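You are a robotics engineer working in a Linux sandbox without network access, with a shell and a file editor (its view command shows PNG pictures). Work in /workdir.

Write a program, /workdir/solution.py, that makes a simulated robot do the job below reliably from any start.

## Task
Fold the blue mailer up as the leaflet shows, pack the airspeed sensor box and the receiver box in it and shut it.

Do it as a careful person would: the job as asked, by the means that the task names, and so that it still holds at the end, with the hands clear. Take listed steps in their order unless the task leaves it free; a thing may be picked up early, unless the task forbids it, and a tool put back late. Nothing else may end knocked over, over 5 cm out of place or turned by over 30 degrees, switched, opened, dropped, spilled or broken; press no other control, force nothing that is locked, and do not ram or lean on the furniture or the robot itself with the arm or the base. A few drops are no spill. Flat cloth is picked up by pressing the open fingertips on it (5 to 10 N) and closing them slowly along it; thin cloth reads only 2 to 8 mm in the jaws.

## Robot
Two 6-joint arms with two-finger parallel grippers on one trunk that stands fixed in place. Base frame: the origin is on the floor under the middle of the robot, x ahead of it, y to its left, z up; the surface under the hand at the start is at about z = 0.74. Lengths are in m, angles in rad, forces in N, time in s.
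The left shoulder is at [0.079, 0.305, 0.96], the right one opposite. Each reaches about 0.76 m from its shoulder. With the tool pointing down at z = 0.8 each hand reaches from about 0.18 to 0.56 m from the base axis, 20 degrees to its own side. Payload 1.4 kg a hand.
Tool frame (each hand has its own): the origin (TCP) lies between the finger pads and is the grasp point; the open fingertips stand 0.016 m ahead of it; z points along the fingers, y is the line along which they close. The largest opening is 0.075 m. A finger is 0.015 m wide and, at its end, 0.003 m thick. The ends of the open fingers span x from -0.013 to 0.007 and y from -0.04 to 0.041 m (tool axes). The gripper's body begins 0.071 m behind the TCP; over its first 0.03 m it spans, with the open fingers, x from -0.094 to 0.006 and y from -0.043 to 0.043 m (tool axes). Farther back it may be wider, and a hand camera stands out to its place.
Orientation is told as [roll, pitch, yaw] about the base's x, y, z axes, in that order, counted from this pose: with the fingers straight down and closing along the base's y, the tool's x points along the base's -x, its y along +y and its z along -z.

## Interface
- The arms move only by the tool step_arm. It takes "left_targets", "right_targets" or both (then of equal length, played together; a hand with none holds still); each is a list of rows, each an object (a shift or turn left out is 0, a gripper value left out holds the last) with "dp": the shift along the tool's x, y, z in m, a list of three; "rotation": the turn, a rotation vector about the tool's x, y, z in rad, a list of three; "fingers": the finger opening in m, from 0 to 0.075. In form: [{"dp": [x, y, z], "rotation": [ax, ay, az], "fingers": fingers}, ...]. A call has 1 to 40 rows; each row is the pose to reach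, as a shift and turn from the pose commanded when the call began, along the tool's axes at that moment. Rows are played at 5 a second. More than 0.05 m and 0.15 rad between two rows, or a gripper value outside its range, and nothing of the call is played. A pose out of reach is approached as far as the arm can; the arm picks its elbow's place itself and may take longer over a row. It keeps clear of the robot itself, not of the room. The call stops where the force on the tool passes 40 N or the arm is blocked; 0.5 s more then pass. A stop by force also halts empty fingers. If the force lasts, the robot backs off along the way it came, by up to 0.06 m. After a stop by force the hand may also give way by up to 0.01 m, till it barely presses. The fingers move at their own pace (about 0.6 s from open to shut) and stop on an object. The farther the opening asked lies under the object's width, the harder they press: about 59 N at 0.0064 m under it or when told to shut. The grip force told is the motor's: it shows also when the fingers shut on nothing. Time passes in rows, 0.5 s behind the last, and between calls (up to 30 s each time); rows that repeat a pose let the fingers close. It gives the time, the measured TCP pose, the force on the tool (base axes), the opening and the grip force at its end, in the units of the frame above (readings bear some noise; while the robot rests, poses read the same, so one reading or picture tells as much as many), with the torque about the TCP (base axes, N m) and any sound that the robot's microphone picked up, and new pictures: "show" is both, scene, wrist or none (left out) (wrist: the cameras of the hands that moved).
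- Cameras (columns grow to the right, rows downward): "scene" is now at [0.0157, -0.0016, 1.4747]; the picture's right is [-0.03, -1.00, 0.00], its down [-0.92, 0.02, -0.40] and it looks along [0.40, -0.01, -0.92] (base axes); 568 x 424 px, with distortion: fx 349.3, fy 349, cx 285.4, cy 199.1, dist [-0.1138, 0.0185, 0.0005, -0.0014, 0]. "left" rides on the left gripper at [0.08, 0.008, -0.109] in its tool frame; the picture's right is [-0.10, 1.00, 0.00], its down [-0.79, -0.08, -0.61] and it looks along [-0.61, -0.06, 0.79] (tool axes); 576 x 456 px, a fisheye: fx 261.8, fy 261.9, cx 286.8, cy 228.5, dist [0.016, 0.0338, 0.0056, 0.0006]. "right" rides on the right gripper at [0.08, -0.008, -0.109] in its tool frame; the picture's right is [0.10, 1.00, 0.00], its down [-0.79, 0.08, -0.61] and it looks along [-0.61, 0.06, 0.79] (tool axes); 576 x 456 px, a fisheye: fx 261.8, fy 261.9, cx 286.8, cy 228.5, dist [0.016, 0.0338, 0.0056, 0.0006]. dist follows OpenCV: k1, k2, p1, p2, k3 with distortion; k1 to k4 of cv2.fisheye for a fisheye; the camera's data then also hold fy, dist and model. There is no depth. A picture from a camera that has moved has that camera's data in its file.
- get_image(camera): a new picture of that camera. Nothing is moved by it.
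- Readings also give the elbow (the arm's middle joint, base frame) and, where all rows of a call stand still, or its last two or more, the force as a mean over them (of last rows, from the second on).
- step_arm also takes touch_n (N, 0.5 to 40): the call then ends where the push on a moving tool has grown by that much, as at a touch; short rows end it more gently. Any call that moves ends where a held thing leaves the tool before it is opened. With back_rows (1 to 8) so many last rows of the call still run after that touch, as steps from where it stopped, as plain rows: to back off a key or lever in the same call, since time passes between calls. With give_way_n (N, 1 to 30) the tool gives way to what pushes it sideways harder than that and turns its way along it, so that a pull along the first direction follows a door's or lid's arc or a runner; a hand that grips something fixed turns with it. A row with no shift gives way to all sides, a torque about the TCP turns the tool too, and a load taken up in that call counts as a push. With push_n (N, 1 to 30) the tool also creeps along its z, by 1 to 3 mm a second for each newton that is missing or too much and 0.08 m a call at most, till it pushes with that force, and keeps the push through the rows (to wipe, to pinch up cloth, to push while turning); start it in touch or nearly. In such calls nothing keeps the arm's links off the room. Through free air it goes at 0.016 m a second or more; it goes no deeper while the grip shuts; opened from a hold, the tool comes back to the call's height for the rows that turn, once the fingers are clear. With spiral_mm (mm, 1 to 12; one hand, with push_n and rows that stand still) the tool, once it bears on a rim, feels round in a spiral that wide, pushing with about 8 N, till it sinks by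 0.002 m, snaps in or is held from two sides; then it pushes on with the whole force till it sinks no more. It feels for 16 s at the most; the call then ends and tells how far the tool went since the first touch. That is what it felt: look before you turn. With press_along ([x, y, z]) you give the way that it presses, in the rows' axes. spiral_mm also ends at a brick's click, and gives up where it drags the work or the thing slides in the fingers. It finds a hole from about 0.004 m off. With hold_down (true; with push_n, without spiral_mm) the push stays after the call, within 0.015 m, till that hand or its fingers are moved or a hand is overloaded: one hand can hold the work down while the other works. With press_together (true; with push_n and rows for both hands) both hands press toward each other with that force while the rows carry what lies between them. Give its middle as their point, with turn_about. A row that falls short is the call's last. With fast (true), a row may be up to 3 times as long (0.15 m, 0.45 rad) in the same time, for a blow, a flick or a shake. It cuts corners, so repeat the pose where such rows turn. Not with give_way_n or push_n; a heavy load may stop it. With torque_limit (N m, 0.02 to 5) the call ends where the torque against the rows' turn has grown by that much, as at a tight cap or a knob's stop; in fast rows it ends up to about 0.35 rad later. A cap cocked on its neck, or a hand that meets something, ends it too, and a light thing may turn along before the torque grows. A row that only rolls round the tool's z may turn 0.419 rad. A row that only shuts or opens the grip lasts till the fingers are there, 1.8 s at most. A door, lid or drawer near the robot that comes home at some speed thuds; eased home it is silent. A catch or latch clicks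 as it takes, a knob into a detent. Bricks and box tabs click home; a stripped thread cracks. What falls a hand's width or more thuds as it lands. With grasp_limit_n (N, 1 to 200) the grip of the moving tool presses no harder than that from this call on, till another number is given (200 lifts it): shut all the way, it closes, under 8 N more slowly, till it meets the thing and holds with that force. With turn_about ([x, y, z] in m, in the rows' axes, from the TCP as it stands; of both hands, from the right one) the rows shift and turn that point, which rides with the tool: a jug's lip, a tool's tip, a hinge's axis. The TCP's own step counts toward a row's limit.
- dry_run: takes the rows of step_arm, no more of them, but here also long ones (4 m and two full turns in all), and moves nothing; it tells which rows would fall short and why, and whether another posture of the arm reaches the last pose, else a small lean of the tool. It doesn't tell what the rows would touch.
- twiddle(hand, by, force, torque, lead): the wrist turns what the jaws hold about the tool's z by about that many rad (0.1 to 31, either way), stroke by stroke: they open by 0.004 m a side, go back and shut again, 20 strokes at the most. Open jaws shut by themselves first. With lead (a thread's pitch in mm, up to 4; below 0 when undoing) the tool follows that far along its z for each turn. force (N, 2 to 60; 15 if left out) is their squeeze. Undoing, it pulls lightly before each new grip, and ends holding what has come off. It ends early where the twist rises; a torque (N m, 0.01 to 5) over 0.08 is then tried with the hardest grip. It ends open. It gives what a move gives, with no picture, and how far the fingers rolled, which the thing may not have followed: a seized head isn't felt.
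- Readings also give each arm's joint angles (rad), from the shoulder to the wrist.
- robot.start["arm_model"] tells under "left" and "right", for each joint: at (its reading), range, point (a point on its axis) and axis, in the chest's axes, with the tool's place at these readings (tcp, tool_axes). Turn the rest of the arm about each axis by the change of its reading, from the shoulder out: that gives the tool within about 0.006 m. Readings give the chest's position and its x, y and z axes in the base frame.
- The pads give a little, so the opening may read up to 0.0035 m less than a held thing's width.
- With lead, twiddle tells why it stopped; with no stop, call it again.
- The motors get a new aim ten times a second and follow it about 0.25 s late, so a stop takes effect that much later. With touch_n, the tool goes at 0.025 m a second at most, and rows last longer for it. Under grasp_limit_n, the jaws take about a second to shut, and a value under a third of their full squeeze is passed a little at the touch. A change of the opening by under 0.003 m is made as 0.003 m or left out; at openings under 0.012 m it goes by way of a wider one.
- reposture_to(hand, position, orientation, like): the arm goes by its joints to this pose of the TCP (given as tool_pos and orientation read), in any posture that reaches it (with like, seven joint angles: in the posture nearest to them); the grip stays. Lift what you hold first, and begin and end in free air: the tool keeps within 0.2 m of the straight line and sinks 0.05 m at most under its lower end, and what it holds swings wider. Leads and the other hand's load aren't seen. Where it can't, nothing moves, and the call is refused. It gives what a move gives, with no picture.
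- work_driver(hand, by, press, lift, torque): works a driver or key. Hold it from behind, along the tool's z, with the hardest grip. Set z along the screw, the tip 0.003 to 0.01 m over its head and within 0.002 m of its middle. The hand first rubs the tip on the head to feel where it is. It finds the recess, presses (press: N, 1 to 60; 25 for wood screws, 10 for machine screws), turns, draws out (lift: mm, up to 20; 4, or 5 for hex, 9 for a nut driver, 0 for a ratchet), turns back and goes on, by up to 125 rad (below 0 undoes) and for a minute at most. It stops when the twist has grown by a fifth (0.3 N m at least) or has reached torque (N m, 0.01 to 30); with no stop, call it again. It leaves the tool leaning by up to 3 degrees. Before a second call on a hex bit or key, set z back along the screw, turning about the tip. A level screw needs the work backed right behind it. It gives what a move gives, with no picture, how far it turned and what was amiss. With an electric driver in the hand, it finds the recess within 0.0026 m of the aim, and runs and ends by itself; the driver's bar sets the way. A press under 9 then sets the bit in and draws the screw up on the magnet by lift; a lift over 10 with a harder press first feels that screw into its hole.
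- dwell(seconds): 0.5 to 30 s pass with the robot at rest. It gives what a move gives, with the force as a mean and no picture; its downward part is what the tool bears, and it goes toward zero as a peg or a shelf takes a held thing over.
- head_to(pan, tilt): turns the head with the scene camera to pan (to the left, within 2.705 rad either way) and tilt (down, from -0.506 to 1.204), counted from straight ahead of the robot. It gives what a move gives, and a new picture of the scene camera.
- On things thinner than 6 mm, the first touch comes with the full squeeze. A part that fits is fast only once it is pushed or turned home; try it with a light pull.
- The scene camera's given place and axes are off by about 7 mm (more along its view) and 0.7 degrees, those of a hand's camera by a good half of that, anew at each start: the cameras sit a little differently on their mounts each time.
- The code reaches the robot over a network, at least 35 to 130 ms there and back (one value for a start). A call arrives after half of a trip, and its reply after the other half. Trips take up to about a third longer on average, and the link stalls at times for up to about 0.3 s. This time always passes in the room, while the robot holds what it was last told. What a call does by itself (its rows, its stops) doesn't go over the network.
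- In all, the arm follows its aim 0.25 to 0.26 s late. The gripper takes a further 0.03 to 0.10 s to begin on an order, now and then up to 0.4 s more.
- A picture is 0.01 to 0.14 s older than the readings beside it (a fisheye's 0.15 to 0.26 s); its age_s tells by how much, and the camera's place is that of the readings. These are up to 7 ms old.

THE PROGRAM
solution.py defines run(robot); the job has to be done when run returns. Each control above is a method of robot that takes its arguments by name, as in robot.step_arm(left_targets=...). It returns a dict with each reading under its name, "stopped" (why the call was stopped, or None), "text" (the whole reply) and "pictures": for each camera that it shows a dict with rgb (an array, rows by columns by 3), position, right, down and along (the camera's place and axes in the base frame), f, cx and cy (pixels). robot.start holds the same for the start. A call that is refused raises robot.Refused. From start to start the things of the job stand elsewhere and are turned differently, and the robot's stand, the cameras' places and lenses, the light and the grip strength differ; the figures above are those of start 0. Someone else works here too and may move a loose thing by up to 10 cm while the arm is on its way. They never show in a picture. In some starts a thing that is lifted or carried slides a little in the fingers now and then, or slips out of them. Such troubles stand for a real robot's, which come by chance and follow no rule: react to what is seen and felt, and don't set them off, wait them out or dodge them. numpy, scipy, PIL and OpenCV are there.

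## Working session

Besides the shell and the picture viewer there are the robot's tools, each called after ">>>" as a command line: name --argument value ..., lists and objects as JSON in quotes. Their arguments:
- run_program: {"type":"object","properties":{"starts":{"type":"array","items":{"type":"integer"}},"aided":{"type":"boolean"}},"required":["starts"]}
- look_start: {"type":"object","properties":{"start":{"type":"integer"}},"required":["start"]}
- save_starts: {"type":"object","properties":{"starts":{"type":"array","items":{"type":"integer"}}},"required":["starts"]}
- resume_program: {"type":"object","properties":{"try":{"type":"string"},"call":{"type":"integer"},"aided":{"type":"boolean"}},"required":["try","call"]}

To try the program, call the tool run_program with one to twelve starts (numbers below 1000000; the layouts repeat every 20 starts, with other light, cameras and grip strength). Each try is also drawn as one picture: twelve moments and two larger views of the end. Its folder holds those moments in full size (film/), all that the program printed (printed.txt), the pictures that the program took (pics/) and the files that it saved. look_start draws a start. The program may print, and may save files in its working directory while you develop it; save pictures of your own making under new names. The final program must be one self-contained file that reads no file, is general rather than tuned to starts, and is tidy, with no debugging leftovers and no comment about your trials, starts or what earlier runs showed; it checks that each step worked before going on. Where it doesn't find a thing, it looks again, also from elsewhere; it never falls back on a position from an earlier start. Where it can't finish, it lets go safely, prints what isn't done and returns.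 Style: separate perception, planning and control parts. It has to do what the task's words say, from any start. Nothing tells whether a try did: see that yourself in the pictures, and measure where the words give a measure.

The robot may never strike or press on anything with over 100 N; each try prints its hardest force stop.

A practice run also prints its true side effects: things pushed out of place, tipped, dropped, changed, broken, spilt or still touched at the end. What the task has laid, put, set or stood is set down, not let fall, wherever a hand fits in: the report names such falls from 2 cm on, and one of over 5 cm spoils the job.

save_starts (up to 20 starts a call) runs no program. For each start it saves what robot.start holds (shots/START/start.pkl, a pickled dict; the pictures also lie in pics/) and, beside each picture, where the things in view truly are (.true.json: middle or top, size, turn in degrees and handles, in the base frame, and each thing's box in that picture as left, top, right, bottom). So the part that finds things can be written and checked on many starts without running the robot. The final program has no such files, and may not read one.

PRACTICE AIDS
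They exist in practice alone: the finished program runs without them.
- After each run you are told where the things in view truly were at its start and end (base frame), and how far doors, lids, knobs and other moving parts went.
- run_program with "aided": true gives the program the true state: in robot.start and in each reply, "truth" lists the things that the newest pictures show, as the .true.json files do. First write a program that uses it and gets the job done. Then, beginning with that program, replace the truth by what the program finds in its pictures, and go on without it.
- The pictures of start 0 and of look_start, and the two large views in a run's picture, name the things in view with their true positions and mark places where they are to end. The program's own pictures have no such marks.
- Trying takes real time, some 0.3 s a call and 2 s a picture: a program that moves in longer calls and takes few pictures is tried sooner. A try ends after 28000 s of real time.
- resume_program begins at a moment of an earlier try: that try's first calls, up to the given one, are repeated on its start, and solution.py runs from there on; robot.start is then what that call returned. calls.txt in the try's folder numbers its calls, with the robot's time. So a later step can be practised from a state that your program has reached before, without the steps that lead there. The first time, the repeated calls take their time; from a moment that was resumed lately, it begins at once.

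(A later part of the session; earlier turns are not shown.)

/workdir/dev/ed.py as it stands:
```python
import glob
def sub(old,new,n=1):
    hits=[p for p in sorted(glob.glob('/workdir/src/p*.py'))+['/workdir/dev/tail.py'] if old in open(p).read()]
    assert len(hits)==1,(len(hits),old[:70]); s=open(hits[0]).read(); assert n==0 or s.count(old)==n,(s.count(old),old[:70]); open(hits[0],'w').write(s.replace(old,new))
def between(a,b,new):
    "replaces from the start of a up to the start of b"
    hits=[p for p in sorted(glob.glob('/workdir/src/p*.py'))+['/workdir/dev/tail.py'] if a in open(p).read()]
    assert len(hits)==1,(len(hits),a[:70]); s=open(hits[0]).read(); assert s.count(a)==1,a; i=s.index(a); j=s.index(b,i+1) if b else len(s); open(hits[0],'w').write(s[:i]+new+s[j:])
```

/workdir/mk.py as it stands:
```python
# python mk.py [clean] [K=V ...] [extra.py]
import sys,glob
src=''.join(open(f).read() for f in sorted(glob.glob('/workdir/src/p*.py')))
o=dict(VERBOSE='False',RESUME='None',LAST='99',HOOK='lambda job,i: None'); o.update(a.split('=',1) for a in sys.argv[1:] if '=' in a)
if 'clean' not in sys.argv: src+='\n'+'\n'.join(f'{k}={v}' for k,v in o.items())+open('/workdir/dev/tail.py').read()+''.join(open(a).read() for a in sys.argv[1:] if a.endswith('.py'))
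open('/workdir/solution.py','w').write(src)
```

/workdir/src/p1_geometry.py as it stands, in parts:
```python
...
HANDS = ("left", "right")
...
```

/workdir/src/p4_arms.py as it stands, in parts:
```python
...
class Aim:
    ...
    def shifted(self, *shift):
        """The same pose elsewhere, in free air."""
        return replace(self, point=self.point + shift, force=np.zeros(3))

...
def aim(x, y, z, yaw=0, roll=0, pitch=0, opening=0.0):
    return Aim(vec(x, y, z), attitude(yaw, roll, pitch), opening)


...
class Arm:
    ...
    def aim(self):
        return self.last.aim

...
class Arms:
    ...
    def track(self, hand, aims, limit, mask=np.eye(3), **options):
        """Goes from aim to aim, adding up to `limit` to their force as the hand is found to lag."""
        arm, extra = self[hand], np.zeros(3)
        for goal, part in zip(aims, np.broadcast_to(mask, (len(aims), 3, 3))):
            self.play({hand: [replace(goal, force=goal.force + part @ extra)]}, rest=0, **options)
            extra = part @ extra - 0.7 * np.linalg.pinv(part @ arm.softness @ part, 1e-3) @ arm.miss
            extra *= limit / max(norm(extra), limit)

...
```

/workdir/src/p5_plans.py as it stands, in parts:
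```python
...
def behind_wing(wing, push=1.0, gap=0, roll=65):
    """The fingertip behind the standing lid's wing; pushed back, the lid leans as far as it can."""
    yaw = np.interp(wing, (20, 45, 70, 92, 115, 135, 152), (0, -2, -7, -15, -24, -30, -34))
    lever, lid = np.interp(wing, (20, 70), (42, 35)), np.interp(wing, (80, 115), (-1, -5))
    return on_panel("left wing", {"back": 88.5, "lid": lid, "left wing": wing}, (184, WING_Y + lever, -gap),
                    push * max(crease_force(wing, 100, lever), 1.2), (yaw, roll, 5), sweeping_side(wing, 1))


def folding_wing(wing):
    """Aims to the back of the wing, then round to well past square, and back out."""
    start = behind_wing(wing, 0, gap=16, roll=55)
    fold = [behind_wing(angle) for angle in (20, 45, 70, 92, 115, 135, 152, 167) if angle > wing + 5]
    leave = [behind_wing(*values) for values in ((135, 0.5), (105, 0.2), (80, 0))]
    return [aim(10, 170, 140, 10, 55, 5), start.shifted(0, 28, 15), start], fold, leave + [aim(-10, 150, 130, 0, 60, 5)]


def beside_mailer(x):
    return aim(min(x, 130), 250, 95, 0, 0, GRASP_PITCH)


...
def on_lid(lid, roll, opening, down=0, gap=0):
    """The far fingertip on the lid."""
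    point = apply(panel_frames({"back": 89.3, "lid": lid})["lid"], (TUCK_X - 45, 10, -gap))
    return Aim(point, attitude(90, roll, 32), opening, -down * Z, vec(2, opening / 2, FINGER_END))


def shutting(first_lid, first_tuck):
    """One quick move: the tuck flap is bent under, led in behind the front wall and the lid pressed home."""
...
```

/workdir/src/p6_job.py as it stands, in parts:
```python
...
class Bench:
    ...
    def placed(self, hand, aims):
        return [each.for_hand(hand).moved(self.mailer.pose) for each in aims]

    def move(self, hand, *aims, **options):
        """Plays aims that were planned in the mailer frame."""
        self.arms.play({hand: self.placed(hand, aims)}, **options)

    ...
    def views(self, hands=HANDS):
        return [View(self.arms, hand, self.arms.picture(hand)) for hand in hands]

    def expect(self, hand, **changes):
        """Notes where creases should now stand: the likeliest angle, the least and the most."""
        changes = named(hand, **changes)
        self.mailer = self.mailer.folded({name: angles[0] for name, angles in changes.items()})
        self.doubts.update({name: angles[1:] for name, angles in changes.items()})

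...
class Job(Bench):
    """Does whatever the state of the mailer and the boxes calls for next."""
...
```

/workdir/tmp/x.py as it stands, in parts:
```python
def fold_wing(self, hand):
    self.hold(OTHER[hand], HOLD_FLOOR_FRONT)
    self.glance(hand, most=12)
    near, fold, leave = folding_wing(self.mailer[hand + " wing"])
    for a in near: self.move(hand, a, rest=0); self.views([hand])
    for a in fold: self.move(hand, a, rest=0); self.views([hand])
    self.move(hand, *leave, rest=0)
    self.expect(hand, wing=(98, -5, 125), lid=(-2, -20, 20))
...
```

View /workdir/tmp/a.png

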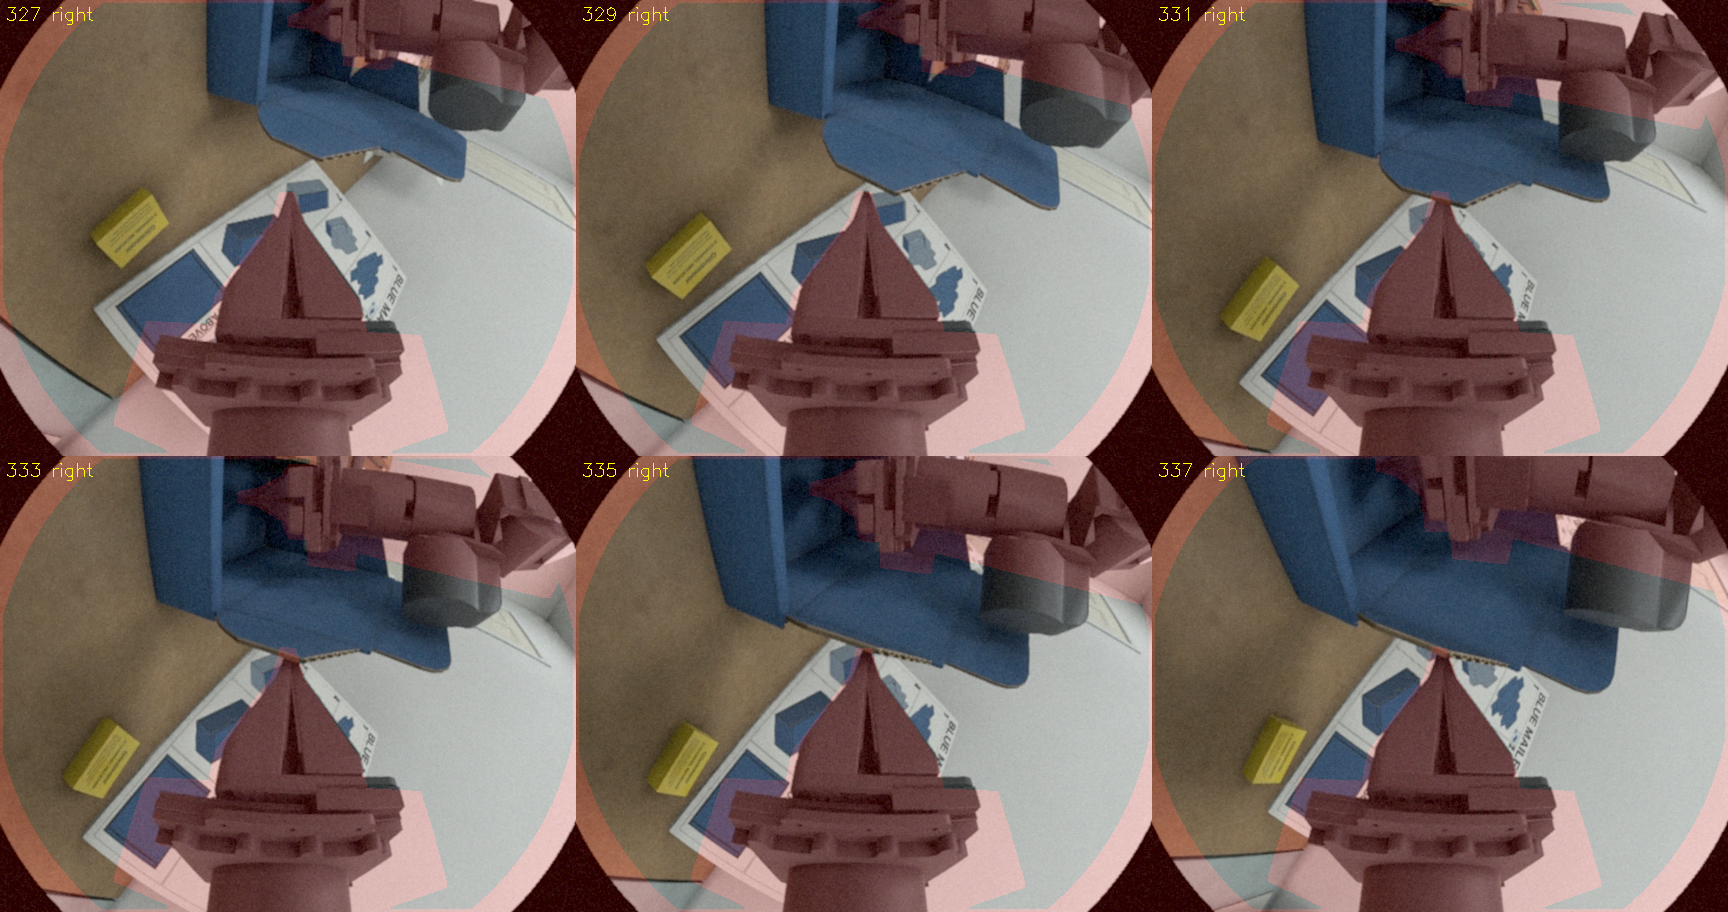

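```bash
cd /workdir; cat > tmp/e1.py <<'E'
import sys; sys.path.insert(0,'/workdir/dev')
from ed import *
between("def folding_wing(wing):","def beside_mailer",'''def folding_wing(wing):
    """Aims to the back of the wing, over the side wall that it rubs on, round to well past square, and back out."""
    start = behind_wing(wing, 0, gap=16, roll=55)
    rub, fold = ([behind_wing(angle) for angle in angles if angle > wing + 5]
                 for angles in ((20, 34, 46, 58, 70, 80), (92, 115, 135, 152, 167)))
    leave = [behind_wing(*values) for values in ((135, 0.5), (105, 0.2), (80, 0))]
    return [aim(10, 170, 140, 10, 55, 5), start.shifted(0, 28, 15), start], rub, fold, leave + [aim(-10, 150, 130, 0, 60, 5)]


''')
sub("""        near, fold, leave = folding_wing(self.mailer[hand + " wing"])
        self.move(hand, *near)
""","""        near, rub, fold, leave = folding_wing(self.mailer[hand + " wing"])
        self.move(hand, *near)
        self.arms.track(hand, self.placed(hand, rub), 4, np.outer(X, X))
""")
E
python tmp/e1.py; python mk.py "RESUME=('090_start9',317)" LAST=1
```

```text
(no output)
```

>>> resume_program --try "090_start9" --call 317 --aided true

```text
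start 9: the program ran to its end; ended at 764 s after 26 calls; force stops 0; side effects: none; picture: runs/092_start9/film.png
truly, at the start (base frame, m): blue mailer middle [0.315, -0.036, 0.741], turned -68.0 degrees; airspeed sensor box middle [0.467, 0.218, 0.749], turned -48.0 degrees; blue mailer inside top [0.319, -0.035, 0.743], turned -68.0 degrees; receiver box middle [0.572, -0.236, 0.749], turned -75.0 degrees; carbon tube middle [0.367, 0.462, 0.759], turned 0.0 degrees; spruce stringer middle [0.367, 0.422, 0.758], turned 0.0 degrees; leading edge strip middle [0.367, 0.375, 0.765], turned 0.0 degrees; battery pack middle [0.357, -0.465, 0.75], turned -86.0 degrees; strip holder middle [0.367, 0.38, 0.75], turned -90.0 degrees; trailing edge strip middle [0.367, 0.312, 0.76], turned 0.0 degrees; clamp bar middle [0.337, -0.615, 0.746], turned -90.0 degrees; autopilot middle [0.462, -0.465, 0.748], turned -180.0 degrees; satellite antenna middle [0.552, -0.465, 0.773], turned -90.0 degrees; peg strip middle [0.337, -0.765, 0.749], turned -90.0 degrees; blue mailer right inner wall middle [0.387, -0.217, 0.741], turned to 0.0 degrees (shut 90.0, open 0.0); antenna holder middle [0.552, -0.465, 0.75], turned -90.0 degrees
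truly, at the end (base frame, m): blue mailer middle [0.411, -0.039, 0.741], turned -88.0 degrees; airspeed sensor box middle [0.508, 0.233, 0.749], turned 0.0 degrees; blue mailer inside top [0.415, -0.038, 0.743], turned -88.0 degrees; receiver box middle [0.572, -0.236, 0.749], turned -75.0 degrees; blue mailer left wall top middle [0.407, 0.052, 0.805], turned to 80.1 degrees (shut 90.0, open 0.0); blue mailer right wall top middle [0.414, -0.129, 0.805], turned to 80.4 degrees (shut 90.0, open 0.0); blue mailer left lid wing middle [0.444, 0.042, 0.861], turned to 97.5 degrees (shut 90.0, open 0.0); blue mailer right lid wing middle [0.45, -0.115, 0.861], turned to 100.0 degrees (shut 90.0, open 0.0); blue mailer left outer wall middle [0.407, 0.055, 0.773], turned to 89.6 degrees (shut 90.0, open 0.0); blue mailer right outer wall middle [0.414, -0.132, 0.773], turned to 89.6 degrees (shut 90.0, open 0.0); blue mailer left inner wall middle [0.407, 0.048, 0.775], turned to 99.1 degrees (shut 90.0, open 0.0); blue mailer right inner wall middle [0.414, -0.125, 0.775], turned to 98.9 degrees (shut 90.0, open 0.0); blue mailer front wall middle [0.354, -0.041, 0.773], turned to 89.5 degrees (shut 90.0, open 0.0); blue mailer lid middle [0.47, -0.036, 0.859], turned to -1.5 degrees (shut 90.0, open 0.0); blue mailer tuck flap middle [0.474, -0.036, 0.942], turned to -1.2 degrees (shut 90.0, open 0.0); trailing edge strip middle [0.367, 0.312, 0.76], turned 0.0 degrees
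truly, parts that move: blue mailer right inner wall turns from 90 (shut) to 0 (open) degrees: 0 at the start, 0 to 98.9 on the way, 98.9 at the end; blue mailer left wall top turns from 90 (shut) to 0 (open) degrees: 80.1 at the start, 80.1 to 80.1 on the way, 80.1 at the end; blue mailer right wall top turns from 90 (shut) to 0 (open) degrees: 80.3 at the start, 80.3 to 80.4 on the way, 80.4 at the end; blue mailer left lid wing turns from 90 (shut) to 0 (open) degrees: 97.5 at the start, 97.5 to 97.5 on the way, 97.5 at the end; blue mailer right lid wing turns from 90 (shut) to 0 (open) degrees: 0.1 at the start, 0.1 to 166.6 on the way, 100 at the end; blue mailer left outer wall turns from 90 (shut) to 0 (open) degrees: 89.6 at the start, 89.6 to 89.6 on the way, 89.6 at the end; blue mailer left inner wall turns from 90 (shut) to 0 (open) degrees: 99.1 at the start, 99.1 to 99.1 on the way, 99.1 at the end; blue mailer right outer wall turns from 90 (shut) to 0 (open) degrees: 89.6 at the start, 89.6 to 89.6 on the way, 89.6 at the end
fold_wing right @317 (410 -38 2) L=-2 rW=100
```

```bash
cd /workdir; python dev/tr.py 092_start9 322 334 | cut -c1-170; cat > tmp/x.py <<'E'
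def shut_lid(self):
    hand, lid = HANDS[int(self.mailer.place[1] < 0)], self.mailer["lid"]
    print('est',lid,self.mailer['tuck'])
    near, shut = shutting(lid, self.mailer["tuck"])
    self.move(hand, *near)
    for a in shut: self.move(hand, a, rest=0); self.views([hand])
    self.move(hand, on_lid(90, 10, 40), on_lid(90, 10, 40, gap=60), rest=0)
    self.expect(hand, lid=(91, -8, 95), tuck=(88, 20, 110))
Job.shut_lid=shut_lid
E
python mk.py "RESUME=('090_start16',410)" LAST=1 tmp/x.py
```

```text
-- fold_wing right
322 t720 l[399 -4 5] m[-3 -1 -1] f[0 0 -20] w0 |   
324 t723 r[493 -159 128] m[2 -3 -2] w0 |   
325 t724 r[463 -158 129] m[1 1 1] f[-1 0 0] w0 |   rW=10 B=90 L=4
326 t725 r[454 -153 130] m[5 -2 2] f[-1 1 0] w0 |   rW=15
327 t726 r[449 -146 130] m[4 -2 3] f[-2 1 0] w0 |   rW=28
328 t727 r[445 -139 130] m[1 -1 -0] f[-2 1 0] w0 |   rW=49
329 t727 r[442 -132 130] m[-3 0 -2] f[-2 1 0] w0 |   rW=71
330 t728 r[440 -126 130] m[-4 1 -2] f[-2 2 0] w0 |   rW=85 L=2
331 t730 r[468 -84 129] m[6 -1 2] f[3 1 -0] w0 |   rW=166 L=-7 B=88
333 t748 r[406 -188 130] m[-1 -1 1] w0 |   B=89 rW=100 L=-2
334 t751 r[346 -206 140] m[-0 -1 -1] w75 |   
```

>>> resume_program --try "090_start16" --call 410 --aided true

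```text
start 16: the program ran to its end; ended at 919 s after 39 calls; force stops 0; side effects: none; picture: runs/093_start16/film.png
truly, at the start (base frame, m): blue mailer middle [0.33, 0.063, 0.741], turned -112.0 degrees; airspeed sensor box middle [0.54, 0.311, 0.749], turned 151.0 degrees; blue mailer inside top [0.334, 0.061, 0.743], turned -112.0 degrees; receiver box middle [0.476, -0.178, 0.749], turned 22.0 degrees; clamp bar middle [0.387, -0.465, 0.746], turned -90.0 degrees; blue mailer left front ear middle [0.293, 0.202, 0.741], turned to -0.0 degrees (shut 90.0, open 0.0); blue mailer left wall top middle [0.39, 0.211, 0.741], turned to 0.0 degrees (shut 90.0, open 0.0); peg strip middle [0.387, -0.615, 0.749], turned -90.0 degrees; blue mailer left outer wall middle [0.377, 0.179, 0.741], turned to -0.0 degrees (shut 90.0, open 0.0); blue mailer left inner wall middle [0.403, 0.243, 0.741], turned to 0.0 degrees (shut 90.0, open 0.0); battery pack middle [0.407, -0.315, 0.75], turned -86.0 degrees; blue mailer front wall middle [0.249, 0.096, 0.741], turned to 0.0 degrees (shut 90.0, open 0.0); blue mailer left back ear middle [0.454, 0.137, 0.741], turned to 0.0 degrees (shut 90.0, open 0.0); autopilot middle [0.512, -0.315, 0.748], turned -180.0 degrees; blue mailer back wall middle [0.412, 0.03, 0.741], turned to -0.0 degrees (shut 90.0, open 0.0); trailing edge strip middle [0.417, 0.462, 0.76], turned 0.0 degrees
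truly, at the end (base frame, m): blue mailer right wall top middle [0.438, -0.03, 0.805], turned to 80.7 degrees (shut 90.0, open 0.0); blue mailer left wall top middle [0.431, 0.151, 0.805], turned to 79.5 degrees (shut 90.0, open 0.0); blue mailer right outer wall middle [0.438, -0.033, 0.773], turned to 89.6 degrees (shut 90.0, open 0.0); blue mailer right inner wall middle [0.438, -0.026, 0.775], turned to 98.6 degrees (shut 90.0, open 0.0); blue mailer left outer wall middle [0.431, 0.154, 0.773], turned to 89.7 degrees (shut 90.0, open 0.0); blue mailer left inner wall middle [0.432, 0.147, 0.775], turned to 99.8 degrees (shut 90.0, open 0.0); blue mailer front wall middle [0.378, 0.058, 0.773], turned to 89.2 degrees (shut 90.0, open 0.0); blue mailer lid middle [0.435, 0.06, 0.802], turned to 91.2 degrees (shut 90.0, open 0.0); battery pack middle [0.407, -0.315, 0.75], turned -86.0 degrees; trailing edge strip middle [0.417, 0.462, 0.76], turned 0.0 degrees; autopilot middle [0.512, -0.315, 0.748], turned -180.0 degrees; leading edge strip middle [0.417, 0.525, 0.765], turned 0.0 degrees; satellite antenna middle [0.602, -0.315, 0.773], turned -90.0 degrees; strip holder middle [0.417, 0.53, 0.75], turned -90.0 degrees; antenna holder middle [0.602, -0.315, 0.75], turned -90.0 degrees; spruce stringer middle [0.417, 0.572, 0.758], turned 0.0 degrees
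truly, parts that move: blue mailer left front ear turns from 90 (shut) to 0 (open) degrees: -0 at the start, -17 to 163.2 on the way, 89.5 at the end; blue mailer left wall top turns from 90 (shut) to 0 (open) degrees: 0 at the start, 0 to 89.1 on the way, 79.5 at the end; blue mailer left outer wall turns from 90 (shut) to 0 (open) degrees: -0 at the start, -0 to 90.9 on the way, 89.7 at the end; blue mailer left inner wall turns from 90 (shut) to 0 (open) degrees: 0 at the start, 0 to 111.1 on the way, 99.8 at the end; blue mailer front wall turns from 90 (shut) to 0 (open) degrees: 0 at the start, 0 to 142.5 on the way, 89.2 at the end; blue mailer left back ear turns from 90 (shut) to 0 (open) degrees: 0 at the start, -10.7 to 155 on the way, 89.5 at the end; blue mailer back wall turns from 90 (shut) to 0 (open) degrees: -0 at the start, -0 to 91.2 on the way, 91.2 at the end; blue mailer right inner wall turns from 90 (shut) to 0 (open) degrees: 0 at the start, 0 to 105.8 on the way, 98.6 at the end
est 4.502102075531431 42.279537859397976
  !! 420 ['stopped in row 2 (left hand): the held thing left the tool; the commanded pose is now the measured one']
  !! 425 ['stopped in row 2 (left hand): the held thing left the tool; the commanded pose is now the measured one']
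shut_lid @410 (434 62 2) L=91 T=88
```

```bash
cd /workdir; python dev/tr.py 093_start16 410 442 | cut -c1-170
```

```text
-- shut_lid
411 t890 l[438 74 215] m[-2 2 3] w59 | (424 62 2.0)  T=45 lW=96 rP=81 rW=99 rFE=90 rO=90 rI=99 rBE=90 lP=80 B=91 F=90
412 t891 l[425 74 200] m[-1 1 7] F[0 -1 -2] w59 |   T=56 L=3 lI=100 F=91
414 t891 l[413 74 181] m[-4 1 3] f[0 0 -2] w59 |   T=76 L=7 lO=90 lBE=90 F=90
416 t892 l[407 74 157] m[-4 1 -1] f[0 0 -2] w59 |   T=97 L=12 lFE=90
418 t893 l[411 74 135] m[-2 0 4] f[0 0 -2] w56 g2 |   T=116
421 t895 l[401 74 119] m[-3 -2 7] f[0 0 -2] F[1 -0 -4] w46 g4 | (425 61 2.3)  L=30
423 t897 l[390 73 98] m[-3 -4 3] f[0 0 -2] w46 g3 | (427 60 2.2)  L=47
426 t899 l[385 73 80] m[-2 -2 0] f[0 0 -2] w45 | (435 62 1.8)  T=105 L=63
428 t900 l[383 73 67] m[-2 -2 1] f[0 0 -2] w46 |   T=104 L=69
430 t901 l[418 74 91] m[-0 0 -1] f[0 0 -2] w46 | (436 62 1.5)  T=103 L=72
432 t903 l[417 74 88] m[2 1 1] f[0 0 -2] w52 |   
434 t904 l[414 74 80] m[3 1 0] f[0 0 -2] w52 |   T=98 L=80
436 t905 l[412 74 69] m[0 1 -3] f[0 0 -3] w40 | (434 62 2.3)  L=91 T=88
438 t906 l[412 74 66] m[-1 -0 -2] f[0 0 -6] w40 |   
440 t908 l[413 74 126] m[0 0 -1] w40 |   
441 t911 l[347 227 140] m[-1 0 -1] w75 r[354 -103 140] m[-1 0 0] w75 |   
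```

```bash
cd /workdir && ls && wc -l src/* && cat mk.py && cat tmp/x.py
```

```text
dev
mk.py
pics
runs
shots
solution.py
src
start0
tmp
   98 src/p1_geometry.py
  171 src/p2_models.py
  387 src/p3_vision.py
  315 src/p4_arms.py
  344 src/p5_plans.py
  658 src/p6_job.py
 1973 total
# python mk.py [clean] [K=V ...] [extra.py]
import sys,glob
src=''.join(open(f).read() for f in sorted(glob.glob('/workdir/src/p*.py')))
o=dict(VERBOSE='False',RESUME='None',LAST='99',HOOK='lambda job,i: None'); o.update(a.split('=',1) for a in sys.argv[1:] if '=' in a)
if 'clean' not in sys.argv: src+='\n'+'\n'.join(f'{k}={v}' for k,v in o.items())+open('/workdir/dev/tail.py').read()+''.join(open(a).read() for a in sys.argv[1:] if a.endswith('.py'))
open('/workdir/solution.py','w').write(src)
def shut_lid(self):
    hand, lid = HANDS[int(self.mailer.place[1] < 0)], self.mailer["lid"]
    print('est',lid,self.mailer['tuck'])
    near, shut = shutting(lid, self.mailer["tuck"])
    self.move(hand, *near)
    for a in shut: self.move(hand, a, rest=0); self.views([hand])
    self.move(hand, on_lid(90, 10, 40), on_lid(90, 10, 40, gap=60), rest=0)
    self.expect(hand, lid=(91, -8, 95), tuck=(88, 20, 110))
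Job.shut_lid=shut_lid
```

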